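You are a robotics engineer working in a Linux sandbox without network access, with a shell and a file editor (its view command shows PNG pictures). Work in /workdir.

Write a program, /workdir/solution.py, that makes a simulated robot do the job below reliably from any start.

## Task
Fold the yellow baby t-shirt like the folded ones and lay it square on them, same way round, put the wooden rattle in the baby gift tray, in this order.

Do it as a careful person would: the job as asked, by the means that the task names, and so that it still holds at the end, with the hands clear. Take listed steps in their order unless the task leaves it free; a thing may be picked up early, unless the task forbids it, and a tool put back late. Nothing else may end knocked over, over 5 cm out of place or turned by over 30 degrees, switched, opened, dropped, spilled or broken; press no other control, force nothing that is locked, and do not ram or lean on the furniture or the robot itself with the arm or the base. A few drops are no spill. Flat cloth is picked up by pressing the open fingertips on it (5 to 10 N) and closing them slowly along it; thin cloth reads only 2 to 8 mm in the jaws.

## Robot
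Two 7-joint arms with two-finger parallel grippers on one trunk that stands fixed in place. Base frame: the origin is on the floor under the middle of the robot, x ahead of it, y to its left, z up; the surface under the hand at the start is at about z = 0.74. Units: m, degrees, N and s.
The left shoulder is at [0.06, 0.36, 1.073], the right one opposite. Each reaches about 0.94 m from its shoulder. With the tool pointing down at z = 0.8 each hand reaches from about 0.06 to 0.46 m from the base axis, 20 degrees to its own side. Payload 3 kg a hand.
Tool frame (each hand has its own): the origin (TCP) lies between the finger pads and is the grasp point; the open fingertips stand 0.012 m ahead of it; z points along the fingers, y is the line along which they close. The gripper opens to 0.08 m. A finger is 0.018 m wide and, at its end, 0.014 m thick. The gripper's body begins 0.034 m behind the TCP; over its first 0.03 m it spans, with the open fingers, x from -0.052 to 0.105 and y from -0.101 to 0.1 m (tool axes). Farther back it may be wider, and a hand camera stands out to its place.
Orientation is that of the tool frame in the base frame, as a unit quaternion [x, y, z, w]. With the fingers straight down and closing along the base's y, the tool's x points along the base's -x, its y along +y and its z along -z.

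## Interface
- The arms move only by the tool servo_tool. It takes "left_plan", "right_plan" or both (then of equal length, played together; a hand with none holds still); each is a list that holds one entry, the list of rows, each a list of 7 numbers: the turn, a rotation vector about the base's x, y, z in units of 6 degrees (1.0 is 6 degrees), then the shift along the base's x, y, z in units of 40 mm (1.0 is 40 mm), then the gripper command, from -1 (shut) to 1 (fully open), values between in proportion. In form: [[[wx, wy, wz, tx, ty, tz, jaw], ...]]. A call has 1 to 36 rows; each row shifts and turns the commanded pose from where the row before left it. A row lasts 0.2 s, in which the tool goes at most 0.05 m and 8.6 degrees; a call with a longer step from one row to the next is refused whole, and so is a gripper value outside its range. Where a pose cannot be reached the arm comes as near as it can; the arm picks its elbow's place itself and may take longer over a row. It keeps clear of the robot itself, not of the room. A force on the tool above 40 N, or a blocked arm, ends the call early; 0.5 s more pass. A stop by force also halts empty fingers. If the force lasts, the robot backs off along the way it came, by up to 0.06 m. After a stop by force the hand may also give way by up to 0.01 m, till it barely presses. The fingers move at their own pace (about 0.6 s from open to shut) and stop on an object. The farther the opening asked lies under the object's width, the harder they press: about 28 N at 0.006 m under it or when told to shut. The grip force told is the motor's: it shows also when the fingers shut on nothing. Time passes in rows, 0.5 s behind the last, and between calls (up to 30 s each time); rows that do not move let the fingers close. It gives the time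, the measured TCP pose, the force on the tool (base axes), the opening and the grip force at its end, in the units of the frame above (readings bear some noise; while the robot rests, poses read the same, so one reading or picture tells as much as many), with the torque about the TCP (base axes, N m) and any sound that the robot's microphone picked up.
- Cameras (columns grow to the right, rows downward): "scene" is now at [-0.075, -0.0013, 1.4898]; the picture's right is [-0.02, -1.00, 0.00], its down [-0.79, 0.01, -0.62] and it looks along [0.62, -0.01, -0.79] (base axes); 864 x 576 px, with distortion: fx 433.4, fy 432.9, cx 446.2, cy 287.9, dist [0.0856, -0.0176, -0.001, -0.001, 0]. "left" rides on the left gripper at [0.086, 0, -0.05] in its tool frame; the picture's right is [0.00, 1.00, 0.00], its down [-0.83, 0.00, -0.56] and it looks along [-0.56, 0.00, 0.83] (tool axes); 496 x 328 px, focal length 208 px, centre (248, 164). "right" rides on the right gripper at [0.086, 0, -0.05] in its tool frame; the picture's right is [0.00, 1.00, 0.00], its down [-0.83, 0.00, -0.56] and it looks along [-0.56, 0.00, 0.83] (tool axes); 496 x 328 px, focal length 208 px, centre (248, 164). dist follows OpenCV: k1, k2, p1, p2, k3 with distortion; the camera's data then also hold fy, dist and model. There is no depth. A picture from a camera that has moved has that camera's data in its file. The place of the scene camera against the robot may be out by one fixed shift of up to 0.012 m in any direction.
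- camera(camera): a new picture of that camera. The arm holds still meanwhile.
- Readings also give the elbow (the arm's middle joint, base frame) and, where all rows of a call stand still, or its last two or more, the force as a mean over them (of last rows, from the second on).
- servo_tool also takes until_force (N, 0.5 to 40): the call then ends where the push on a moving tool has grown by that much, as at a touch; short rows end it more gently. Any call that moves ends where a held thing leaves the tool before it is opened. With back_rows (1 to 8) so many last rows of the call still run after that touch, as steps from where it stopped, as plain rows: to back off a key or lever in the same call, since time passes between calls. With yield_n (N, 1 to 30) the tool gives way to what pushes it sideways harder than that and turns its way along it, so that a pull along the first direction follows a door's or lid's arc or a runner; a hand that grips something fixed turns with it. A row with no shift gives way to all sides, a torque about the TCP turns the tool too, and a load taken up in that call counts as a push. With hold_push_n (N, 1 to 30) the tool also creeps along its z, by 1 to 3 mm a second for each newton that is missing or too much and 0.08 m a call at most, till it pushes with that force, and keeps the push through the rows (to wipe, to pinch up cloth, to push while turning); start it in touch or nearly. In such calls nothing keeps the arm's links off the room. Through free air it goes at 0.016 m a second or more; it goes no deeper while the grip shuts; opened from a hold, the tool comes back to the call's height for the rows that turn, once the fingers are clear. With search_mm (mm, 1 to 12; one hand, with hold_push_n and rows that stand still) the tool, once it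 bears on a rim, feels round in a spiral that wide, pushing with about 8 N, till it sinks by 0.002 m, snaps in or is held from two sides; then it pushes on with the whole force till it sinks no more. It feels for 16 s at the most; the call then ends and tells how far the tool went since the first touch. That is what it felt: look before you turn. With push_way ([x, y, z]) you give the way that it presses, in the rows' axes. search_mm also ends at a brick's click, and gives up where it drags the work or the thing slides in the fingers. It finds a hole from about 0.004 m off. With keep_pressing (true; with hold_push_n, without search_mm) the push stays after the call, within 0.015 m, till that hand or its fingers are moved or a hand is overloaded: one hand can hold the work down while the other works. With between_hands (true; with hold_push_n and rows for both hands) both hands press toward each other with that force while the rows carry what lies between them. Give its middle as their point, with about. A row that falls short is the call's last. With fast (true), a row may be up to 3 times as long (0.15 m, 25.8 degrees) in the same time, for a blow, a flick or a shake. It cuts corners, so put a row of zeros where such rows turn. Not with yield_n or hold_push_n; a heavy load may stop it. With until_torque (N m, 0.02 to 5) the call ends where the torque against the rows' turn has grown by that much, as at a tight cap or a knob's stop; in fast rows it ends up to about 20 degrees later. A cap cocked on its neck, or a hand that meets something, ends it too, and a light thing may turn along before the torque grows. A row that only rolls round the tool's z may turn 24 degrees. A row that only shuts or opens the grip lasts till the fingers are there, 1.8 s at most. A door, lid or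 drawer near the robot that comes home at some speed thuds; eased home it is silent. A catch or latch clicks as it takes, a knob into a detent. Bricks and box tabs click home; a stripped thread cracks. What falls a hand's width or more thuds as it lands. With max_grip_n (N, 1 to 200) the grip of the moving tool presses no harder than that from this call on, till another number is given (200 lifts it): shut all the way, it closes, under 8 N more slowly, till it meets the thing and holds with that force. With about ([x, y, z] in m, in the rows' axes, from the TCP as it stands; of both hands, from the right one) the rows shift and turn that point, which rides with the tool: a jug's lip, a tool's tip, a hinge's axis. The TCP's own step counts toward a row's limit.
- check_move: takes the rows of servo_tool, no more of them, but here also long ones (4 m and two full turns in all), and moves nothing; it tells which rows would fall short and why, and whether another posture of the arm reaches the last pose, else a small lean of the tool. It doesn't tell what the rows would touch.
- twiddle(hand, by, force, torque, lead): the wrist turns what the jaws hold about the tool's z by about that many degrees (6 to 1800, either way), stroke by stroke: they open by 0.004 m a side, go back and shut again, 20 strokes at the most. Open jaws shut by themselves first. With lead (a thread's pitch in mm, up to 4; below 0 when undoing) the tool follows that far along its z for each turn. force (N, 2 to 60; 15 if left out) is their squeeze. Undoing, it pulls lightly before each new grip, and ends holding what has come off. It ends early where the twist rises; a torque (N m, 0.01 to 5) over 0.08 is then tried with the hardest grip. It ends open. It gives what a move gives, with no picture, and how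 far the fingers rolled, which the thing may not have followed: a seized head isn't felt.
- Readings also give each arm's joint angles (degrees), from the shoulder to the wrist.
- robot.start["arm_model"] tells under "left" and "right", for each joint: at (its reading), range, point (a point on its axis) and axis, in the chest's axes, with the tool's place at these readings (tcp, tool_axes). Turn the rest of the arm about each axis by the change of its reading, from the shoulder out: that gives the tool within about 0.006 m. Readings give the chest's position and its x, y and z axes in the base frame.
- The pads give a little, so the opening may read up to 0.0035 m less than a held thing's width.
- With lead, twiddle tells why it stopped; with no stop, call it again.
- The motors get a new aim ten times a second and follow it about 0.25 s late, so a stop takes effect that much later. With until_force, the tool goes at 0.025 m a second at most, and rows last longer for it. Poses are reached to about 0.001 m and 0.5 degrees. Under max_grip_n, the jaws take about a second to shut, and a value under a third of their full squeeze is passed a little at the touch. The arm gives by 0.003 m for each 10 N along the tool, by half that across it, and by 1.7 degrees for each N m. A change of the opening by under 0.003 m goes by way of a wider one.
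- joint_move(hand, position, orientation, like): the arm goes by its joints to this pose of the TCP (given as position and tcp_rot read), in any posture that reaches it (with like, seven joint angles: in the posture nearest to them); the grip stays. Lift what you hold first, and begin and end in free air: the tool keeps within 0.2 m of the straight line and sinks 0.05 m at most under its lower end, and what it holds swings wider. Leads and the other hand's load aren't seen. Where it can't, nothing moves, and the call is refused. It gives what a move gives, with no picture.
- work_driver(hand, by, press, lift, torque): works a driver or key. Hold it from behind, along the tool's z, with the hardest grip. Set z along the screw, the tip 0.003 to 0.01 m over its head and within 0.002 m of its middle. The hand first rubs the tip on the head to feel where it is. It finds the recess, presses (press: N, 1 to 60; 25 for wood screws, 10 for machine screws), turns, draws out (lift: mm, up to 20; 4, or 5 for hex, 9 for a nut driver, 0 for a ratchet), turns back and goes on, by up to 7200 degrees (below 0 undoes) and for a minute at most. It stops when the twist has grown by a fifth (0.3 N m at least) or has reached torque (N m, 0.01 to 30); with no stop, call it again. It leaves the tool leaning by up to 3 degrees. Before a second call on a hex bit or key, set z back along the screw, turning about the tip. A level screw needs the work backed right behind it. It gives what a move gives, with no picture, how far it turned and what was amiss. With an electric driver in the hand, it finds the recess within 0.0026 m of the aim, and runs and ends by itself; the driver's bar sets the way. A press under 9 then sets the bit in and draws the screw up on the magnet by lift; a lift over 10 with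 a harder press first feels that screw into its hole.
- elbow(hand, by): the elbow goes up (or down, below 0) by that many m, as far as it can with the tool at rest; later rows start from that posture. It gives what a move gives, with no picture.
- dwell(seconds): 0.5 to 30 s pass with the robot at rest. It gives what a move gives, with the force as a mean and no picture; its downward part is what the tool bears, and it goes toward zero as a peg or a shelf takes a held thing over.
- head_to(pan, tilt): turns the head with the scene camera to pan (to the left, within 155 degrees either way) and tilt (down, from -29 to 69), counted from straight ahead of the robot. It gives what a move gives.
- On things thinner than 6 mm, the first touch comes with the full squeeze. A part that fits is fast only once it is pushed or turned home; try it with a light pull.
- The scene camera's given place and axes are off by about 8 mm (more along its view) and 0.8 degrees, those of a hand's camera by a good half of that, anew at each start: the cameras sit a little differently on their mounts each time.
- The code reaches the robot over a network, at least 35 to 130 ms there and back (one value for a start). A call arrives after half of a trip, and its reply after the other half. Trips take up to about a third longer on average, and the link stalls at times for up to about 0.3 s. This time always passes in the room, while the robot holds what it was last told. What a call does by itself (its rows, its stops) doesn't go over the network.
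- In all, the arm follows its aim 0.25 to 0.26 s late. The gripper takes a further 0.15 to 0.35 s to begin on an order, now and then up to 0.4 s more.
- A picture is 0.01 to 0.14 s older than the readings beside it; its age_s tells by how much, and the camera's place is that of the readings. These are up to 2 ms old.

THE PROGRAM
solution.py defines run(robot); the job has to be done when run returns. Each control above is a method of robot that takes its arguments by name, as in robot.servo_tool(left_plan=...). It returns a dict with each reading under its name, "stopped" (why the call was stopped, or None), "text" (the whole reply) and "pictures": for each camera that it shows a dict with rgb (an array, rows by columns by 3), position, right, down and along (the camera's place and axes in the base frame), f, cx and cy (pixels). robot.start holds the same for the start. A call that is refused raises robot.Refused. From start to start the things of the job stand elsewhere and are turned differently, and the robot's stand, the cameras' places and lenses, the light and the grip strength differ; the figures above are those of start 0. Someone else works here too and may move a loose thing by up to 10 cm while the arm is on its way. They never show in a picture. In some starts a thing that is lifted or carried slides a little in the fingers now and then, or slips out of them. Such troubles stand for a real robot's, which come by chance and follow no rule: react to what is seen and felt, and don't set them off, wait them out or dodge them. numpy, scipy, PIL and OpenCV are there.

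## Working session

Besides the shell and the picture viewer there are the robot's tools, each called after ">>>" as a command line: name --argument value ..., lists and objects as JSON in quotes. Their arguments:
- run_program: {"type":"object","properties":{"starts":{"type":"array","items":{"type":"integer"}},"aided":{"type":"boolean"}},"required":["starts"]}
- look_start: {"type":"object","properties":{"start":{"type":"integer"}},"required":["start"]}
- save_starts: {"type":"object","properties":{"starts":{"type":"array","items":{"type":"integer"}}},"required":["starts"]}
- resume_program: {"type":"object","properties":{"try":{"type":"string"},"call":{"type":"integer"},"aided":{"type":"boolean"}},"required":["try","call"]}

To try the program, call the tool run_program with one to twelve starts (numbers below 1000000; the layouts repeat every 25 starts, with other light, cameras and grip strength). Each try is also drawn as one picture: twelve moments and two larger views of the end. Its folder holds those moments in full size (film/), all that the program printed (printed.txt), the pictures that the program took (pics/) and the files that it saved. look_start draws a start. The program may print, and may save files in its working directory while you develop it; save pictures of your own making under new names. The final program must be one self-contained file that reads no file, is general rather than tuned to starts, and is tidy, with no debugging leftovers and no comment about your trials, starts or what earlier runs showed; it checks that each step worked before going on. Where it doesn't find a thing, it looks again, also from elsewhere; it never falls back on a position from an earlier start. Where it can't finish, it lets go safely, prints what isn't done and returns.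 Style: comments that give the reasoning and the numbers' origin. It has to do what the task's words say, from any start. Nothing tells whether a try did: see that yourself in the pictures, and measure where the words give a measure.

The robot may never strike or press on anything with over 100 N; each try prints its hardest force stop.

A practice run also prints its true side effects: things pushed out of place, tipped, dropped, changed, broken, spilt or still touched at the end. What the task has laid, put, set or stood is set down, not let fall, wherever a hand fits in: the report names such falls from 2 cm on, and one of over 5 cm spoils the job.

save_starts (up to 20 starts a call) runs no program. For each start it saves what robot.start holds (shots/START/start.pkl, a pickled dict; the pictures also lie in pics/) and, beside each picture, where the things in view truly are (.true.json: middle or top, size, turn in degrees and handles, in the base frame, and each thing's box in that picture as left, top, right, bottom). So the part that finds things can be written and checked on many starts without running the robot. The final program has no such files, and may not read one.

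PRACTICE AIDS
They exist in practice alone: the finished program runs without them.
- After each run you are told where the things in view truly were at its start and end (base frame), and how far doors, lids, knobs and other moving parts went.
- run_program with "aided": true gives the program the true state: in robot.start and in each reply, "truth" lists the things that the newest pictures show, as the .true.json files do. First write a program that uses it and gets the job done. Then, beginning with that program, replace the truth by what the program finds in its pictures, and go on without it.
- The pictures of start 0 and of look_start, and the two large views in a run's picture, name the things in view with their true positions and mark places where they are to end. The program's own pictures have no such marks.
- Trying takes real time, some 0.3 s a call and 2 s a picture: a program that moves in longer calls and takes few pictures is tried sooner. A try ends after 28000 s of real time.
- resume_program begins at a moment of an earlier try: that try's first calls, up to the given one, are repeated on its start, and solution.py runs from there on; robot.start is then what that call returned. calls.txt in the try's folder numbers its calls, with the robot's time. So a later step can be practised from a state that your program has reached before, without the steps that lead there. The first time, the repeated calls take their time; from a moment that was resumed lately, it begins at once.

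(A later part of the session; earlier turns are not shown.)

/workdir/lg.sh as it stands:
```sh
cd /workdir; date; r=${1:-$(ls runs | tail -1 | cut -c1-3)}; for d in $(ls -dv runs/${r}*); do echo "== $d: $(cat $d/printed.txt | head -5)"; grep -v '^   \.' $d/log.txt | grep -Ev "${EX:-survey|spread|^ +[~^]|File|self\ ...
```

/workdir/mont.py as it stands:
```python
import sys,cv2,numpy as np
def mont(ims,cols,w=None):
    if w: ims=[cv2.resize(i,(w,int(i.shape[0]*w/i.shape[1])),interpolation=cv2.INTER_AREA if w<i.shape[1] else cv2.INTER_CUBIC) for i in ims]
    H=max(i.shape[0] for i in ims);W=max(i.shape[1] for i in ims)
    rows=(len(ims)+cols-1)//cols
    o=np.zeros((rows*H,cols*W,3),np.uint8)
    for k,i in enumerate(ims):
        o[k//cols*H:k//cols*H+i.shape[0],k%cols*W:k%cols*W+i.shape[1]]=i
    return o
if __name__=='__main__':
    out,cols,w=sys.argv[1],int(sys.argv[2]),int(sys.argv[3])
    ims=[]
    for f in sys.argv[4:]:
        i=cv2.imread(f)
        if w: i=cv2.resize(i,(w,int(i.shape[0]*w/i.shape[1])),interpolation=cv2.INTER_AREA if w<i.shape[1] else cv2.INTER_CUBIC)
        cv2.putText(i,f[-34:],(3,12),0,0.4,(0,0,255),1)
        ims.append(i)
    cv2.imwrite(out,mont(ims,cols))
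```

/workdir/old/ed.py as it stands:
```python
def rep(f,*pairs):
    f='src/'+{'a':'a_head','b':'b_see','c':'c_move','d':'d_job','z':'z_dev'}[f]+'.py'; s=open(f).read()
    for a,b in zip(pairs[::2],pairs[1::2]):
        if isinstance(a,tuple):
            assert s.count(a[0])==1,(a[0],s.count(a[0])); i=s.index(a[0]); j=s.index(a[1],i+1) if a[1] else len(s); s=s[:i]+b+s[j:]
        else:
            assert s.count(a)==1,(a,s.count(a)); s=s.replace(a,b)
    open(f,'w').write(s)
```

>>> run_program --starts '[0,1,2,3,4,5,7,8,10,11]' --aided true

```text
start 0: the program ran to its end; ended at 233 s after 101 calls; force stops 0; side effects: none; picture: runs/031_start0/film.png
truly, at the start (base frame, m): yellow baby t-shirt middle [0.489, -0.143, 0.761], its own corners (two of the hem, then the upper outer ends) [[0.415, -0.211, 0.742], [0.467, -0.204, 0.761], [0.567, -0.237, 0.743], [0.467, -0.045, 0.741]], the middle of its top edge [0.569, -0.186, 0.748], 26% lying open; wooden rattle middle [0.734, 0.141, 0.76], turned -70.0 degrees; tray top [0.482, 0.197, 0.745], turned -91.0 degrees; folded baby t-shirt middle [0.537, 0.195, 0.775], turned -90.0 degrees; long lavender rose middle [0.696, 0.368, 0.754], turned 180.0 degrees; folded baby t-shirt middle [0.537, 0.194, 0.755], turned -91.0 degrees; short lavender rose middle [0.574, 0.412, 0.754], turned 0.0 degrees; long lavender rose middle [0.696, 0.457, 0.754], turned 180.0 degrees; baby gift tray middle [0.482, 0.197, 0.751], turned -91.0 degrees; handle peg middle [0.565, -0.531, 0.771], turned -90.0 degrees; short lavender rose middle [0.574, 0.502, 0.754], turned 0.0 degrees; peg block middle [0.565, -0.555, 0.757], turned -90.0 degrees; handle peg middle [0.565, -0.579, 0.771], turned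 -90.0 degrees; short divider middle [0.675, -0.555, 0.768], turned 0.0 degrees; long divider middle [0.75, -0.519, 0.768], turned 0.0 degrees; short lavender rose middle [0.575, 0.562, 0.754], turned 0.0 degrees
truly, at the end (base frame, m): yellow baby t-shirt middle [0.538, 0.201, 0.798], its own corners (two of the hem, then the upper outer ends) [[0.596, 0.281, 0.775], [0.576, 0.118, 0.802], [0.59, 0.232, 0.8], [0.591, 0.216, 0.786]], the middle of its top edge [0.632, 0.186, 0.781], 34% lying open; wooden rattle middle [0.734, 0.141, 0.76], turned -70.0 degrees; tray top [0.482, 0.197, 0.745], turned -91.0 degrees; folded baby t-shirt middle [0.537, 0.195, 0.775], turned -90.0 degrees; handle peg middle [0.565, -0.531, 0.771], turned -90.0 degrees; folded baby t-shirt middle [0.537, 0.194, 0.755], turned -91.0 degrees; handle peg middle [0.565, -0.579, 0.771], turned -90.0 degrees; peg block middle [0.565, -0.555, 0.757], turned -90.0 degrees; baby gift tray middle [0.482, 0.197, 0.751], turned -91.0 degrees; long lavender rose middle [0.696, 0.368, 0.754], turned 180.0 degrees; short divider middle [0.675, -0.555, 0.768], turned 0.0 degrees; short lavender rose middle [0.574, 0.412, 0.754], turned 0.0 degrees; long lavender rose middle [0.696, 0.457, 0.754], turned 180.0 degrees; long divider middle [0.75, -0.519, 0.768], turned 0.0 degrees; short divider middle [0.75, -0.591, 0.768], turned 0.0 degrees; divider stand middle [0.75, -0.555, 0.749], turned 0.0 degrees

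start 1: the program ran to its end; ended at 144 s after 70 calls; force stops 0; side effects: none; picture: runs/031_start1/film.png
truly, at the start (base frame, m): yellow baby t-shirt middle [0.587, -0.08, 0.761], its own corners (two of the hem, then the upper outer ends) [[0.524, -0.158, 0.742], [0.575, -0.144, 0.761], [0.679, -0.161, 0.743], [0.551, 0.013, 0.741]], the middle of its top edge [0.673, -0.111, 0.748], 27% lying open; wooden rattle middle [0.831, 0.087, 0.76], turned 116.0 degrees; tray top [0.583, 0.189, 0.745], turned -97.0 degrees; folded baby t-shirt middle [0.637, 0.181, 0.775], turned -96.0 degrees; long lavender rose middle [0.796, 0.368, 0.754], turned 180.0 degrees; baby gift tray middle [0.583, 0.189, 0.751], turned -97.0 degrees; folded baby t-shirt middle [0.637, 0.176, 0.755], turned -97.0 degrees; long lavender rose middle [0.796, 0.457, 0.754], turned 180.0 degrees; short lavender rose middle [0.674, 0.412, 0.754], turned 0.0 degrees; short lavender rose middle [0.674, 0.502, 0.754], turned 0.0 degrees; short lavender rose middle [0.675, 0.562, 0.754], turned 0.0 degrees
truly, at the end (base frame, m): yellow baby t-shirt middle [0.55, -0.187, 0.746], its own corners (two of the hem, then the upper outer ends) [[0.677, -0.028, 0.751], [0.715, -0.246, 0.765], [0.461, -0.208, 0.766], [0.401, -0.067, 0.75]], the middle of its top edge [0.422, -0.283, 0.742], 72% lying open; wooden rattle middle [0.831, 0.087, 0.76], turned 116.0 degrees; tray top [0.584, 0.193, 0.745], turned -96.0 degrees; handle peg middle [0.665, -0.531, 0.771], turned -90.0 degrees; handle peg middle [0.665, -0.579, 0.771], turned -90.0 degrees; long lavender rose middle [0.796, 0.457, 0.754], turned 180.0 degrees; peg block middle [0.665, -0.555, 0.757], turned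 -90.0 degrees; stem grid middle [0.492, 0.74, 0.774], turned -68.0 degrees; long lavender rose middle [0.796, 0.368, 0.754], turned 180.0 degrees; eight-sided vase middle [0.65, 0.74, 0.84], turned -68.0 degrees; short lavender rose middle [0.674, 0.502, 0.754], turned 0.0 degrees; short divider middle [0.775, -0.555, 0.768], turned 0.0 degrees; short lavender rose middle [0.675, 0.562, 0.754], turned 0.0 degrees; short lavender rose middle [0.674, 0.412, 0.754], turned 0.0 degrees; short lavender rose middle [0.675, 0.622, 0.754], turned 0.0 degrees; baby gift tray middle [0.584, 0.193, 0.751], turned -96.0 degrees
Not done: the fingers have not caught the cloth

start 2: the program ran to its end; ended at 209 s after 94 calls; force stops 0; side effects: none; picture: runs/031_start2/film.png
truly, at the start (base frame, m): yellow baby t-shirt middle [0.453, 0.011, 0.761], its own corners (two of the hem, then the upper outer ends) [[0.389, -0.066, 0.742], [0.44, -0.053, 0.761], [0.544, -0.071, 0.743], [0.418, 0.105, 0.741]], the middle of its top edge [0.539, -0.02, 0.748], 26% lying open; wooden rattle middle [0.784, 0.337, 0.76], turned -87.0 degrees; tray top [0.482, 0.29, 0.745], turned -82.0 degrees; long lavender rose middle [0.646, 0.518, 0.754], turned 180.0 degrees; folded baby t-shirt middle [0.536, 0.296, 0.775], turned -81.0 degrees; long lavender rose middle [0.646, 0.607, 0.754], turned 180.0 degrees; folded baby t-shirt middle [0.538, 0.302, 0.755], turned -82.0 degrees; baby gift tray middle [0.482, 0.29, 0.751], turned -82.0 degrees; short lavender rose middle [0.524, 0.562, 0.754], turned 0.0 degrees; short lavender rose middle [0.524, 0.652, 0.754], turned 0.0 degrees; short lavender rose middle [0.524, 0.712, 0.754], turned 0.0 degrees
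truly, at the end (base frame, m): yellow baby t-shirt middle [0.586, -0.012, 0.746], its own corners (two of the hem, then the upper outer ends) [[0.394, -0.004, 0.763], [0.505, -0.156, 0.745], [0.755, -0.133, 0.748], [0.55, 0.097, 0.744]], the middle of its top edge [0.709, 0.073, 0.742], 89% lying open; wooden rattle middle [0.784, 0.337, 0.76], turned -87.0 degrees; tray top [0.482, 0.29, 0.745], turned -82.0 degrees; handle peg middle [0.515, -0.429, 0.771], turned -90.0 degrees; long lavender rose middle [0.646, 0.518, 0.754], turned 180.0 degrees; handle peg middle [0.515, -0.381, 0.771], turned -90.0 degrees; peg block middle [0.515, -0.405, 0.757], turned -90.0 degrees; long lavender rose middle [0.646, 0.607, 0.754], turned 180.0 degrees; short lavender rose middle [0.524, 0.562, 0.754], turned 0.0 degrees; short divider middle [0.625, -0.405, 0.768], turned 0.0 degrees; folded baby t-shirt middle [0.536, 0.296, 0.775], turned -81.0 degrees; folded baby t-shirt middle [0.538, 0.302, 0.755], turned -82.0 degrees; baby gift tray middle [0.482, 0.29, 0.751], turned -82.0 degrees; short lavender rose middle [0.524, 0.652, 0.754], turned 0.0 degrees; short divider middle [0.7, -0.441, 0.768], turned 0.0 degrees; short lavender rose middle [0.524, 0.712, 0.754], turned 0.0 degrees
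Not done: the fingers have not caught the cloth

start 3: the program ran to its end; ended at 243 s after 108 calls; force stops 0; side effects: none; picture: runs/031_start3/film.png
truly, at the start (base frame, m): yellow baby t-shirt middle [0.539, -0.177, 0.761], its own corners (two of the hem, then the upper outer ends) [[0.479, -0.258, 0.742], [0.529, -0.241, 0.761], [0.634, -0.254, 0.743], [0.499, -0.085, 0.741]], the middle of its top edge [0.626, -0.204, 0.748], 27% lying open; wooden rattle middle [0.826, 0.136, 0.76], turned 147.0 degrees; tray top [0.482, 0.084, 0.745], turned -96.0 degrees; long lavender rose middle [0.696, 0.268, 0.754], turned 180.0 degrees; folded baby t-shirt middle [0.536, 0.078, 0.775], turned -95.0 degrees; short lavender rose middle [0.574, 0.312, 0.754], turned 0.0 degrees; folded baby t-shirt middle [0.536, 0.074, 0.755], turned -96.0 degrees; long lavender rose middle [0.696, 0.357, 0.754], turned 180.0 degrees; baby gift tray middle [0.482, 0.084, 0.751], turned -96.0 degrees; short lavender rose middle [0.574, 0.402, 0.754], turned 0.0 degrees; short lavender rose middle [0.574, 0.462, 0.754], turned 0.0 degrees; short lavender rose middle [0.574, 0.522, 0.754], turned 0.0 degrees
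truly, at the end (base frame, m): yellow baby t-shirt middle [0.507, -0.252, 0.746], its own corners (two of the hem, then the upper outer ends) [[0.636, -0.095, 0.75], [0.69, -0.26, 0.75], [0.413, -0.249, 0.755], [0.368, -0.119, 0.745]], the middle of its top edge [0.371, -0.338, 0.742], 73% lying open; wooden rattle middle [0.826, 0.136, 0.76], turned 147.0 degrees; tray top [0.485, 0.097, 0.745], turned -93.0 degrees; eight-sided vase middle [0.55, 0.64, 0.84], turned -67.0 degrees; handle peg middle [0.565, -0.631, 0.771], turned -90.0 degrees; stem grid middle [0.392, 0.64, 0.774], turned -67.0 degrees; long lavender rose middle [0.696, 0.357, 0.754], turned 180.0 degrees; handle peg middle [0.565, -0.679, 0.771], turned -90.0 degrees; peg block middle [0.565, -0.655, 0.757], turned -90.0 degrees; short lavender rose middle [0.574, 0.522, 0.754], turned 0.0 degrees; short lavender rose middle [0.574, 0.462, 0.754], turned 0.0 degrees; short lavender rose middle [0.574, 0.402, 0.754], turned 0.0 degrees; long lavender rose middle [0.696, 0.268, 0.754], turned 180.0 degrees; short divider middle [0.675, -0.655, 0.768], turned 0.0 degrees; short lavender rose middle [0.574, 0.312, 0.754], turned 0.0 degrees; long divider middle [0.75, -0.619, 0.768], turned 0.0 degrees
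Not done: the fingers have not caught the cloth

start 4: the program ran to its end; ended at 84 s after 47 calls; force stops 0; side effects: none; picture: runs/031_start4/film.png
truly, at the start (base frame, m): yellow baby t-shirt middle [0.494, -0.116, 0.761], its own corners (two of the hem, then the upper outer ends) [[0.41, -0.171, 0.742], [0.463, -0.173, 0.761], [0.556, -0.222, 0.743], [0.49, -0.016, 0.741]], the middle of its top edge [0.567, -0.172, 0.748], 27% lying open; wooden rattle middle [0.783, 0.171, 0.76], turned 179.0 degrees; tray top [0.476, 0.18, 0.745], turned -86.0 degrees; folded baby t-shirt middle [0.531, 0.182, 0.775], turned -86.0 degrees; folded baby t-shirt middle [0.533, 0.185, 0.755], turned -87.0 degrees; long lavender rose middle [0.696, 0.368, 0.754], turned 180.0 degrees; baby gift tray middle [0.476, 0.18, 0.751], turned -86.0 degrees; long lavender rose middle [0.696, 0.457, 0.754], turned 180.0 degrees; short lavender rose middle [0.574, 0.412, 0.754], turned 0.0 degrees; short lavender rose middle [0.574, 0.502, 0.754], turned 0.0 degrees; handle peg middle [0.565, -0.531, 0.771], turned -90.0 degrees; short lavender rose middle [0.575, 0.562, 0.754], turned 0.0 degrees; long divider middle [0.75, -0.519, 0.768], turned 0.0 degrees; short divider middle [0.675, -0.555, 0.768], turned 0.0 degrees; peg block middle [0.565, -0.555, 0.757], turned -90.0 degrees; handle peg middle [0.565, -0.579, 0.771], turned -90.0 degrees
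truly, at the end (base frame, m): yellow baby t-shirt middle [0.575, -0.188, 0.747], its own corners (two of the hem, then the upper outer ends) [[0.405, -0.078, 0.742], [0.444, -0.338, 0.745], [0.636, -0.381, 0.742], [0.65, 0.013, 0.742]], the middle of its top edge [0.576, -0.183, 0.742], 71% lying open; wooden rattle middle [0.783, 0.171, 0.76], turned 179.0 degrees; tray top [0.476, 0.18, 0.745], turned -86.0 degrees; handle peg middle [0.565, -0.531, 0.771], turned -90.0 degrees; handle peg middle [0.565, -0.579, 0.771], turned -90.0 degrees; long lavender rose middle [0.696, 0.457, 0.754], turned 180.0 degrees; peg block middle [0.565, -0.555, 0.757], turned -90.0 degrees; long lavender rose middle [0.696, 0.368, 0.754], turned 180.0 degrees; eight-sided vase middle [0.55, 0.74, 0.84], turned -68.0 degrees; short lavender rose middle [0.574, 0.502, 0.754], turned 0.0 degrees; short divider middle [0.675, -0.555, 0.768], turned 0.0 degrees; short lavender rose middle [0.575, 0.562, 0.754], turned 0.0 degrees; short lavender rose middle [0.574, 0.412, 0.754], turned 0.0 degrees; stem grid middle [0.392, 0.74, 0.774], turned -68.0 degrees; short lavender rose middle [0.575, 0.622, 0.754], turned 0.0 degrees; long divider middle [0.75, -0.519, 0.768], turned 0.0 degrees
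Not done: the fingers have not caught the cloth

start 5: the program ran to its end; ended at 325 s after 137 calls; force stops 0; side effects: none; picture: runs/031_start5/film.png
truly, at the start (base frame, m): yellow baby t-shirt middle [0.516, -0.098, 0.762], its own corners (two of the hem, then the upper outer ends) [[0.433, -0.16, 0.742], [0.488, -0.157, 0.76], [0.585, -0.201, 0.743], [0.505, 0.001, 0.755]], the middle of its top edge [0.591, -0.153, 0.749], 26% lying open; wooden rattle middle [0.8, 0.051, 0.76], turned 61.0 degrees; tray top [0.47, 0.103, 0.745], turned -70.0 degrees; folded baby t-shirt middle [0.522, 0.121, 0.775], turned -69.0 degrees; short lavender rose middle [0.524, 0.362, 0.754], turned 0.0 degrees; folded baby t-shirt middle [0.522, 0.127, 0.755], turned -70.0 degrees; long lavender rose middle [0.646, 0.318, 0.754], turned 180.0 degrees; handle peg middle [0.515, -0.581, 0.771], turned -90.0 degrees; baby gift tray middle [0.47, 0.103, 0.751], turned -70.0 degrees; long lavender rose middle [0.646, 0.407, 0.754], turned 180.0 degrees; short lavender rose middle [0.524, 0.452, 0.754], turned 0.0 degrees; short divider middle [0.625, -0.605, 0.768], turned 0.0 degrees; peg block middle [0.515, -0.605, 0.757], turned -90.0 degrees; handle peg middle [0.515, -0.629, 0.771], turned -90.0 degrees; long divider middle [0.7, -0.569, 0.768], turned 0.0 degrees; short lavender rose middle [0.525, 0.512, 0.754], turned 0.0 degrees
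truly, at the end (base frame, m): yellow baby t-shirt middle [0.533, -0.288, 0.751], its own corners (two of the hem, then the upper outer ends) [[0.601, -0.216, 0.742], [0.675, -0.212, 0.747], [0.51, -0.378, 0.759], [0.34, -0.239, 0.744]], the middle of its top edge [0.474, -0.401, 0.742], 67% lying open; wooden rattle middle [0.8, 0.051, 0.76], turned 61.0 degrees; tray top [0.47, 0.104, 0.745], turned -70.0 degrees; handle peg middle [0.515, -0.581, 0.771], turned -90.0 degrees; eight-sided vase middle [0.5, 0.69, 0.84], turned -68.0 degrees; handle peg middle [0.515, -0.629, 0.771], turned -90.0 degrees; long lavender rose middle [0.646, 0.407, 0.754], turned 180.0 degrees; peg block middle [0.515, -0.605, 0.757], turned -90.0 degrees; short lavender rose middle [0.525, 0.512, 0.754], turned 0.0 degrees; short lavender rose middle [0.524, 0.452, 0.754], turned 0.0 degrees; short lavender rose middle [0.525, 0.572, 0.754], turned 0.0 degrees; short divider middle [0.625, -0.605, 0.768], turned 0.0 degrees; long lavender rose middle [0.646, 0.318, 0.754], turned 180.0 degrees; stem grid middle [0.342, 0.69, 0.774], turned -68.0 degrees; short lavender rose middle [0.524, 0.362, 0.754], turned 0.0 degrees; long divider middle [0.7, -0.569, 0.768], turned 0.0 degrees
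Not done: the shirt does not come to lie open

start 7: the program ran to its end; ended at 141 s after 71 calls; force stops 0; side effects: none; picture: runs/031_start7/film.png
truly, at the start (base frame, m): yellow baby t-shirt middle [0.407, -0.243, 0.761], its own corners (two of the hem, then the upper outer ends) [[0.346, -0.323, 0.742], [0.397, -0.307, 0.761], [0.501, -0.322, 0.743], [0.369, -0.151, 0.741]], the middle of its top edge [0.494, -0.271, 0.748], 27% lying open; wooden rattle middle [0.759, 0.045, 0.76], turned 145.0 degrees; tray top [0.451, 0.044, 0.745], turned -87.0 degrees; short lavender rose middle [0.524, 0.262, 0.754], turned 0.0 degrees; folded baby t-shirt middle [0.506, 0.045, 0.775], turned -87.0 degrees; long lavender rose middle [0.646, 0.218, 0.754], turned 180.0 degrees; folded baby t-shirt middle [0.508, 0.047, 0.755], turned -88.0 degrees; short lavender rose middle [0.524, 0.352, 0.754], turned 0.0 degrees; long lavender rose middle [0.646, 0.307, 0.754], turned 180.0 degrees; baby gift tray middle [0.451, 0.044, 0.751], turned -87.0 degrees; short lavender rose middle [0.524, 0.412, 0.754], turned 0.0 degrees; short lavender rose middle [0.524, 0.472, 0.754], turned 0.0 degrees
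truly, at the end (base frame, m): yellow baby t-shirt middle [0.491, -0.275, 0.747], its own corners (two of the hem, then the upper outer ends) [[0.627, -0.128, 0.751], [0.677, -0.289, 0.748], [0.39, -0.275, 0.756], [0.363, -0.132, 0.746]], the middle of its top edge [0.351, -0.348, 0.744], 71% lying open; wooden rattle middle [0.759, 0.045, 0.76], turned 145.0 degrees; tray top [0.458, 0.05, 0.745], turned -84.0 degrees; eight-sided vase middle [0.5, 0.59, 0.84], turned -67.0 degrees; stem grid middle [0.342, 0.59, 0.774], turned -67.0 degrees; handle peg middle [0.515, -0.681, 0.771], turned -90.0 degrees; short lavender rose middle [0.524, 0.472, 0.754], turned 0.0 degrees; short lavender rose middle [0.524, 0.412, 0.754], turned 0.0 degrees; long lavender rose middle [0.646, 0.307, 0.754], turned 180.0 degrees; handle peg middle [0.515, -0.729, 0.771], turned -90.0 degrees; peg block middle [0.515, -0.705, 0.757], turned -90.0 degrees; short lavender rose middle [0.524, 0.352, 0.754], turned 0.0 degrees; short divider middle [0.625, -0.705, 0.768], turned 0.0 degrees; bow collar middle [0.68, 0.59, 0.755], turned 90.0 degrees; long lavender rose middle [0.646, 0.218, 0.754], turned 180.0 degrees; long divider middle [0.7, -0.669, 0.768], turned 0.0 degrees
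Not done: the fingers have not caught the cloth

start 8: the program ran to its end; ended at 89 s after 49 calls; force stops 0; side effects: none; picture: runs/031_start8/film.png
truly, at the start (base frame, m): yellow baby t-shirt middle [0.508, -0.05, 0.761], its own corners (two of the hem, then the upper outer ends) [[0.429, -0.112, 0.742], [0.482, -0.11, 0.761], [0.579, -0.151, 0.743], [0.496, 0.049, 0.741]], the middle of its top edge [0.585, -0.101, 0.748], 27% lying open; wooden rattle middle [0.76, 0.211, 0.76], turned -73.0 degrees; tray top [0.44, 0.212, 0.745], turned -104.0 degrees; long lavender rose middle [0.646, 0.418, 0.754], turned 180.0 degrees; short lavender rose middle [0.524, 0.462, 0.754], turned 0.0 degrees; folded baby t-shirt middle [0.492, 0.198, 0.775], turned -103.0 degrees; long lavender rose middle [0.646, 0.507, 0.754], turned 180.0 degrees; short lavender rose middle [0.524, 0.552, 0.754], turned 0.0 degrees; folded baby t-shirt middle [0.492, 0.19, 0.755], turned -104.0 degrees; long divider middle [0.7, -0.469, 0.768], turned 0.0 degrees; handle peg middle [0.515, -0.481, 0.771], turned -90.0 degrees; baby gift tray middle [0.44, 0.212, 0.751], turned -104.0 degrees; short lavender rose middle [0.524, 0.612, 0.754], turned 0.0 degrees; short divider middle [0.625, -0.505, 0.768], turned 0.0 degrees; peg block middle [0.515, -0.505, 0.757], turned -90.0 degrees; divider stand middle [0.7, -0.505, 0.749], turned 0.0 degrees
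truly, at the end (base frame, m): yellow baby t-shirt middle [0.519, -0.085, 0.758], its own corners (two of the hem, then the upper outer ends) [[0.527, -0.047, 0.796], [0.496, -0.118, 0.745], [0.458, -0.207, 0.753], [0.448, -0.057, 0.741]], the middle of its top edge [0.524, -0.097, 0.741], 26% lying open; wooden rattle middle [0.76, 0.211, 0.76], turned -73.0 degrees; tray top [0.44, 0.212, 0.745], turned -104.0 degrees; handle peg middle [0.515, -0.481, 0.771], turned -90.0 degrees; handle peg middle [0.515, -0.529, 0.771], turned -90.0 degrees; long lavender rose middle [0.646, 0.507, 0.754], turned 180.0 degrees; peg block middle [0.515, -0.505, 0.757], turned -90.0 degrees; long lavender rose middle [0.646, 0.418, 0.754], turned 180.0 degrees; short divider middle [0.625, -0.505, 0.768], turned 0.0 degrees; short lavender rose middle [0.524, 0.462, 0.754], turned 0.0 degrees; short lavender rose middle [0.524, 0.552, 0.754], turned 0.0 degrees; short lavender rose middle [0.524, 0.612, 0.754], turned 0.0 degrees; eight-sided vase middle [0.5, 0.79, 0.84], turned -67.0 degrees; long divider middle [0.7, -0.469, 0.768], turned 0.0 degrees; short divider middle [0.7, -0.541, 0.768], turned 0.0 degrees; short lavender rose middle [0.524, 0.672, 0.754], turned 0.0 degrees
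Not done: a hand has lost its hold

start 10: the program ran to its end; ended at 153 s after 74 calls; force stops 0; side effects: none; picture: runs/031_start10/film.png
truly, at the start (base frame, m): yellow baby t-shirt middle [0.424, -0.129, 0.761], its own corners (two of the hem, then the upper outer ends) [[0.362, -0.208, 0.742], [0.413, -0.193, 0.761], [0.517, -0.209, 0.743], [0.387, -0.036, 0.741]], the middle of its top edge [0.511, -0.158, 0.748], 27% lying open; wooden rattle middle [0.777, 0.128, 0.76], turned 122.0 degrees; tray top [0.492, 0.13, 0.745], turned -93.0 degrees; folded baby t-shirt middle [0.546, 0.126, 0.775], turned -92.0 degrees; folded baby t-shirt middle [0.546, 0.124, 0.755], turned -93.0 degrees; short lavender rose middle [0.524, 0.362, 0.754], turned 0.0 degrees; long lavender rose middle [0.646, 0.318, 0.754], turned 180.0 degrees; baby gift tray middle [0.492, 0.13, 0.751], turned -93.0 degrees; long lavender rose middle [0.646, 0.407, 0.754], turned 180.0 degrees; short lavender rose middle [0.524, 0.452, 0.754], turned 0.0 degrees; short lavender rose middle [0.524, 0.512, 0.754], turned 0.0 degrees
truly, at the end (base frame, m): yellow baby t-shirt middle [0.501, -0.267, 0.748], its own corners (two of the hem, then the upper outer ends) [[0.659, -0.164, 0.746], [0.69, -0.296, 0.749], [0.428, -0.237, 0.753], [0.42, -0.316, 0.756]], the middle of its top edge [0.349, -0.311, 0.743], 55% lying open; wooden rattle middle [0.777, 0.128, 0.76], turned 122.0 degrees; tray top [0.492, 0.13, 0.745], turned -93.0 degrees; handle peg middle [0.515, -0.581, 0.771], turned -90.0 degrees; handle peg middle [0.515, -0.629, 0.771], turned -90.0 degrees; eight-sided vase middle [0.5, 0.69, 0.84], turned -67.0 degrees; long lavender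 rose middle [0.646, 0.407, 0.754], turned 180.0 degrees; peg block middle [0.515, -0.605, 0.757], turned -90.0 degrees; short lavender rose middle [0.524, 0.512, 0.754], turned 0.0 degrees; short lavender rose middle [0.524, 0.452, 0.754], turned 0.0 degrees; short lavender rose middle [0.524, 0.572, 0.754], turned 0.0 degrees; short divider middle [0.625, -0.605, 0.768], turned 0.0 degrees; long lavender rose middle [0.646, 0.318, 0.754], turned 180.0 degrees; stem grid middle [0.342, 0.69, 0.774], turned -67.0 degrees; short lavender rose middle [0.524, 0.362, 0.754], turned 0.0 degrees; long divider middle [0.7, -0.569, 0.768], turned 0.0 degrees
Not done: a hand has lost its hold

start 11: the program ran to its end; ended at 88 s after 47 calls; force stops 0; side effects: none; picture: runs/031_start11/film.png
truly, at the start (base frame, m): yellow baby t-shirt middle [0.514, -0.185, 0.761], its own corners (two of the hem, then the upper outer ends) [[0.451, -0.263, 0.742], [0.502, -0.249, 0.761], [0.606, -0.266, 0.743], [0.478, -0.092, 0.741]], the middle of its top edge [0.6, -0.215, 0.748], 27% lying open; wooden rattle middle [0.744, 0.128, 0.76], turned -97.0 degrees; tray top [0.474, 0.055, 0.745], turned -92.0 degrees; long lavender rose middle [0.696, 0.268, 0.754], turned 180.0 degrees; short lavender rose middle [0.574, 0.312, 0.754], turned 0.0 degrees; long lavender rose middle [0.696, 0.357, 0.754], turned 180.0 degrees; short lavender rose middle [0.574, 0.402, 0.754], turned 0.0 degrees; folded baby t-shirt middle [0.528, 0.052, 0.775], turned -92.0 degrees; folded baby t-shirt middle [0.528, 0.05, 0.755], turned -93.0 degrees; short lavender rose middle [0.574, 0.462, 0.754], turned 0.0 degrees; baby gift tray middle [0.474, 0.055, 0.751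], turned -92.0 degrees; short lavender rose middle [0.574, 0.522, 0.754], turned 0.0 degrees; handle peg middle [0.565, -0.631, 0.771], turned -90.0 degrees; peg block middle [0.565, -0.655, 0.757], turned -90.0 degrees; handle peg middle [0.565, -0.679, 0.771], turned -90.0 degrees; short divider middle [0.675, -0.655, 0.768], turned 0.0 degrees
truly, at the end (base frame, m): yellow baby t-shirt middle [0.578, -0.279, 0.747], its own corners (two of the hem, then the upper outer ends) [[0.392, -0.196, 0.742], [0.471, -0.447, 0.747], [0.693, -0.446, 0.741], [0.596, -0.07, 0.741]], the middle of its top edge [0.579, -0.27, 0.742], 72% lying open; wooden rattle middle [0.744, 0.128, 0.76], turned -97.0 degrees; tray top [0.482, 0.063, 0.745], turned -90.0 degrees; eight-sided vase middle [0.55, 0.64, 0.84], turned -67.0 degrees; handle peg middle [0.565, -0.631, 0.771], turned -90.0 degrees; stem grid middle [0.392, 0.64, 0.774], turned -67.0 degrees; long lavender rose middle [0.696, 0.357, 0.754], turned 180.0 degrees; handle peg middle [0.565, -0.679, 0.771], turned -90.0 degrees; peg block middle [0.565, -0.655, 0.757], turned -90.0 degrees; short lavender rose middle [0.574, 0.522, 0.754], turned 0.0 degrees; short lavender rose middle [0.574, 0.462, 0.754], turned 0.0 degrees; short lavender rose middle [0.574, 0.402, 0.754], turned 0.0 degrees; long lavender rose middle [0.696, 0.268, 0.754], turned 180.0 degrees; short divider middle [0.675, -0.655, 0.768], turned 0.0 degrees; short lavender rose middle [0.574, 0.312, 0.754], turned 0.0 degrees; long divider middle [0.75, -0.619, 0.768], turned 0.0 degrees
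Not done: the fingers have not caught the cloth
```

```bash
cd /workdir; mv old/ed.py .; EX='survey|spread|^ +[~^]|File|self\.|^> |true 22|true 38|bench' CUT=130 bash lg.sh 031; python3 rep.py 031 180
```

```text
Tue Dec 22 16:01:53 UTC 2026
== runs/031_start0: 
VARIANT 0.065 True
  pinched 31 ('l', 0.7553, 0.0048, 6.6) ('r', 0.7558, 0.0041, 8.8)
  pinched 43 ('l', 0.7548, 0.0024, 8.3) ('r', 0.7547, 0.0024, 12.0)
  true 50 (342,115,12) (335,-135,6) (85,-180,1) (53,105,19) (21,-8,6) top 0.035 0.88
  open [1, -1] [0.0, 0.5588235294117647]
  true 58 (321,115,13) (362,-130,6) (137,-229,1) (57,143,9) (14,-72,2) top 0.022 0.96
  open [] [1.0, 0.9313967861557478]
  pinched 62 ('r', 0.7564, 0.0033, 8.7)
  true 66 (318,115,12) (349,-59,7) (82,19,13) (54,136,9) (15,-77,2) top 0.031 0.7
  pinched 70 ('r', 0.7545, 0.0018, 8.3)
  true 74 (332,56,5) (349,-61,7) (87,11,14) (82,-89,19) (13,-71,2) top 0.03 0.52
  pinched 79 ('l', 0.7581, 0.0028, 9.7) ('r', 0.7575, 0.0034, 12.9)
  true 89 (7,-15,14) (30,-120,29) (83,11,11) (66,-88,14) (-1,-63,2) top 0.039 0.27
  pinched 94 ('l', 0.7614, 0.0049, 7.0) ('r', 0.7591, 0.0055, 8.7)
  true 101 (57,88,35) (43,-75,62) (53,39,60) (55,23,46) (96,-6,41) top 0.081 0.34
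END 101 real 544
== runs/031_start1: Not done: the fingers have not caught the cloth
VARIANT 0.058 True
  pinched 31 ('l', 0.7555, 0.0039, 10.1) ('r', 0.7554, 0.0041, 8.8)
  pinched 43 ('l', 0.7552, 0.0016, 19.6) ('r', 0.7543, 0.004, 6.2)
  true 50 (335,123,11) (335,-122,6) (72,-175,9) (66,188,12) (-1,-18,2) top 0.031 0.97
  open [-1] [1.0, 0.48412698412698413]
  true 55 (314,121,11) (355,-120,6) (105,-224,1) (40,142,12) (10,-76,2) top 0.019 0.98
  open [] [0.996956786366403, 0.999375]
  pinched 59 ('r', 0.7565, 0.0022, 18.4)
  true 63 (312,118,11) (298,-103,25) (60,-8,26) (35,142,11) (5,-73,2) top 0.03 0.72
TROUBLE 67 fold_side/pinch the fingers have not caught the cloth
  pinched 67 ('r', 0.7548, 0.0, 15.6)
END 70 real 353
== runs/031_start2: Not done: the fingers have not caught the cloth
VARIANT 0.065 True
  pinched 31 ('l', 0.7555, 0.0038, 9.3) ('r', 0.7557, 0.004, 8.1)
  pinched 43 ('l', 0.7549, 0.0021, 10.1) ('r', 0.7549, 0.002, 11.9)
  true 50 (329,129,9) (333,-120,5) (72,-185,3) (45,136,21) (10,-11,4) top 0.028 0.9
  open [1, -1] [0.009259259259259259, 0.5104422604422605]
  true 61 (375,119,9) (295,-117,5) (30,-122,3) (112,227,18) (19,93,2) top 0.027 0.97
  open [-1] [0.9210686095931998, 0.0]
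  pinched 66 ('l', 0.755, 0.0035, 8.2) ('r', 0.7551, 0.0022, 6.2)
  true 73 (75,88,23) (110,-94,5) (377,-98,14) (253,118,4) (390,32,2) top 0.039 0.83
  open [1, -1] [0.0, 0.11739130434782609]
  true 85 (40,76,23) (142,-78,5) (395,-53,8) (190,177,4) (349,153,2) top 0.039 0.89
TROUBLE 90 turn_over/pinch the fingers have not caught the cloth
  pinched 90 ('l', 0.7556, 0.0, 5.0) ('r', 0.755, 0.0, 8.0)
END 94 real 425
== runs/031_start3: Not done: the fingers have not caught the cloth
VARIANT 0.058 True
  pinched 31 ('l', 0.7554, 0.004, 15.2) ('r', 0.756, 0.0039, 9.9)
  pinched 43 ('l', 0.7551, 0.0021, 24.9) ('r', 0.7543, 0.0015, 7.9)
  true 50 (328,130,8) (326,-114,8) (53,-95,24) (43,122,19) (17,1,4) top 0.037 0.85
  open [1, -1] [0.0, 0.0]
  true 58 (288,125,9) (363,-106,8) (108,-197,15) (21,114,6) (22,-101,2) top 0.025 0.94
  open [1] [0.0, 0.9950310559006211]
  pinched 63 ('l', 0.7561, 0.003, 8.3) ('r', 0.7548, 0.0036, 8.6)
  true 70 (74,157,9) (49,-88,12) (289,-112,1) (352,189,10) (378,-15,2) top 0.024 0.93
  open [1] [0.20048309178743962, 1.0]
  true 75 (109,142,12) (17,-86,12) (238,-182,1) (380,108,10) (366,-108,2) top 0.023 0.96
  pinched 80 ('l', 0.7551, 0.0032, 6.7) ('r', 0.7544, 0.0036, 6.9)
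  true 87 (341,131,10) (355,-110,8) (106,-217,11) (58,144,17) (17,-30,2) top 0.029 0.98
  open [1] [0.4412128712871287, 1.0]
  true 92 (341,131,10) (355,-110,8) (106,-217,11) (77,184,6) (17,-29,3) top 0.02 1.0
  open [] [1.0, 1.0]
  pinched 96 ('r', 0.7546, 0.0036, 10.0)
  true 100 (340,132,10) (345,-41,10) (82,49,15) (75,184,5) (17,-25,2) top 0.027 0.72
TROUBLE 104 fold_side/pinch the fingers have not caught the cloth
  pinched 104 ('r', 0.7547, 0.0, 10.8)
END 108 real 515
== runs/031_start4: Not done: the fingers have not caught the cloth
VARIANT 0.065 False
  pinched 31 ('l', 0.7555, 0.0043, 8.1) ('r', 0.7558, 0.0041, 6.8)
TROUBLE 43 turn_over/pinch the fingers have not caught the cloth
  pinched 43 ('l', 0.7549, 0.0027, 7.0) ('r', 0.7549, 0.0, 5.6)
END 47 real 207
== runs/031_start5: Not done: the shirt does not come to lie open
VARIANT 0.058 False
  pinched 31 ('l', 0.7555, 0.0042, 8.4) ('r', 0.756, 0.004, 8.8)
  pinched 43 ('l', 0.7553, 0.0029, 5.3) ('r', 0.7545, 0.0022, 8.6)
  true 50 (340,129,11) (335,-127,8) (57,-141,1) (82,201,3) (6,3,2) top 0.024 0.94
  open [-1] [1.0, 0.3302354399008674]
  true 55 (299,122,12) (373,-122,6) (115,-222,1) (36,111,5) (23,-104,2) top 0.024 0.93
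  open [1] [0.0, 0.9969097651421508]
  pinched 60 ('l', 0.7563, 0.0023, 7.7) ('r', 0.7543, 0.0027, 4.9)
  true 67 (129,66,8) (75,-91,8) (354,-124,17) (376,136,11) (393,-7,2) top 0.038 0.76
  open [1, -1] [0.0, 0.0]
  true 75 (152,49,5) (43,-78,8) (278,-218,18) (408,17,11) (359,-124,1) top 0.038 0.77
  pinched 80 ('l', 0.7557, 0.0023, 16.1) ('r', 0.7557, 0.0022, 8.9)
  true 87 (302,106,2) (337,-41,26) (96,-137,4) (26,124,9) (52,-64,2) top 0.037 0.75
  open [1, -1] [0.0, 0.5118453865336658]
  true 95 (270,99,2) (350,-33,25) (162,-217,3) (4,15,9) (101,-157,1) top 0.031 0.76
  open [1] [0.0, 0.8727936701156421]
  pinched 100 ('l', 0.757, 0.0024, 8.5) ('r', 0.7561, 0.0031, 8.8)
  true 107 (200,15,15) (75,-9,15) (255,-141,13) (404,115,7) (351,-82,14) top 0.038 0.7
  open [1, -1] [0.15119852489244007, 0.0]
  true 115 (199,-25,15) (77,5,15) (177,-179,9) (416,-18,8) (288,-183,6) top 0.037 0.69
  open [1, -1] [0.7373188405797102, 0.0]
  pinched 120 ('l', 0.7563, 0.0024, 8.3) ('r', 0.7554, 0.0036, 8.5)
  true 127 (272,30,2) (344,14,7) (142,-103,19) (10,70,5) (101,-117,2) top 0.038 0.66
  open [1, -1] [0.0, 0.0]
  true 135 (272,30,2) (344,14,7) (142,-103,19) (14,75,4) (101,-116,2) top 0.038 0.67
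  open [1, -1] [0.0, 0.0]
TROUBLE 135  the shirt does not come to lie open
END 137 real 597
== runs/031_start7: Not done: the fingers have not caught the cloth
VARIANT 0.058 True
  pinched 31 ('l', 0.7554, 0.0042, 8.3) ('r', 0.7559, 0.0046, 5.9)
  pinched 43 ('l', 0.7552, 0.0027, 7.9) ('r', 0.7543, 0.0021, 8.5)
  true 50 (335,124,11) (331,-132,8) (69,-194,10) (52,137,15) (3,0,5) top 0.024 0.93
  open [1] [0.0, 0.9700934579439252]
  true 55 (335,124,11) (331,-132,8) (69,-194,10) (85,203,5) (3,1,6) top 0.021 0.97
  open [] [1.0, 0.9894932014833128]
  pinched 59 ('r', 0.7544, 0.0023, 6.6)
  true 63 (335,124,11) (333,-45,8) (64,57,16) (85,203,5) (5,1,6) top 0.031 0.71
TROUBLE 67 fold_side/pinch the fingers have not caught the cloth
  pinched 67 ('r', 0.7549, 0.0, 9.4)
END 71 real 305
== runs/031_start8: Not done: a hand has lost its hold
VARIANT 0.065 True
  pinched 31 ('l', 0.7557, 0.0044, 8.0) ('r', 0.7561, 0.0042, 8.8)
  pinched 43 ('l', 0.7551, 0.0033, 9.1) ('r', 0.7549, 0.0012, 18.3)
TROUBLE 44 turn_over a hand has lost its hold
END 49 real 271
== runs/031_start10: Not done: a hand has lost its hold
VARIANT 0.065 False
  pinched 31 ('l', 0.7554, 0.0042, 7.8) ('r', 0.7557, 0.0043, 8.0)
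  pinched 43 ('l', 0.7548, 0.0046, 8.6) ('r', 0.7544, 0.0021, 12.9)
  true 50 (353,126,12) (336,-135,7) (89,-174,1) (61,148,13) (15,9,3) top 0.03 0.93
  open [1, -1] [0.0, 0.6924012158054711]
  true 58 (325,120,13) (362,-137,7) (132,-231,1) (55,150,8) (21,-62,2) top 0.025 0.97
  open [] [0.9684466019417476, 0.9711598746081505]
  pinched 62 ('r', 0.7554, 0.0036, 7.6)
  true 66 (325,123,10) (354,-76,8) (98,11,13) (54,150,7) (14,-58,2) top 0.027 0.75
  pinched 70 ('r', 0.7546, 0.0018, 6.6)
TROUBLE 71 fold_side a hand has lost its hold
END 74 real 340
== runs/031_start11: Not done: the fingers have not caught the cloth
VARIANT 0.058 False
  pinched 31 ('l', 0.7554, 0.0041, 9.7) ('r', 0.7556, 0.0041, 10.3)
TROUBLE 43 turn_over/pinch the fingers have not caught the cloth
  pinched 43 ('l', 0.7548, 0.0019, 20.4) ('r', 0.7547, 0.0003, 20.9)
END 47 real 229
```

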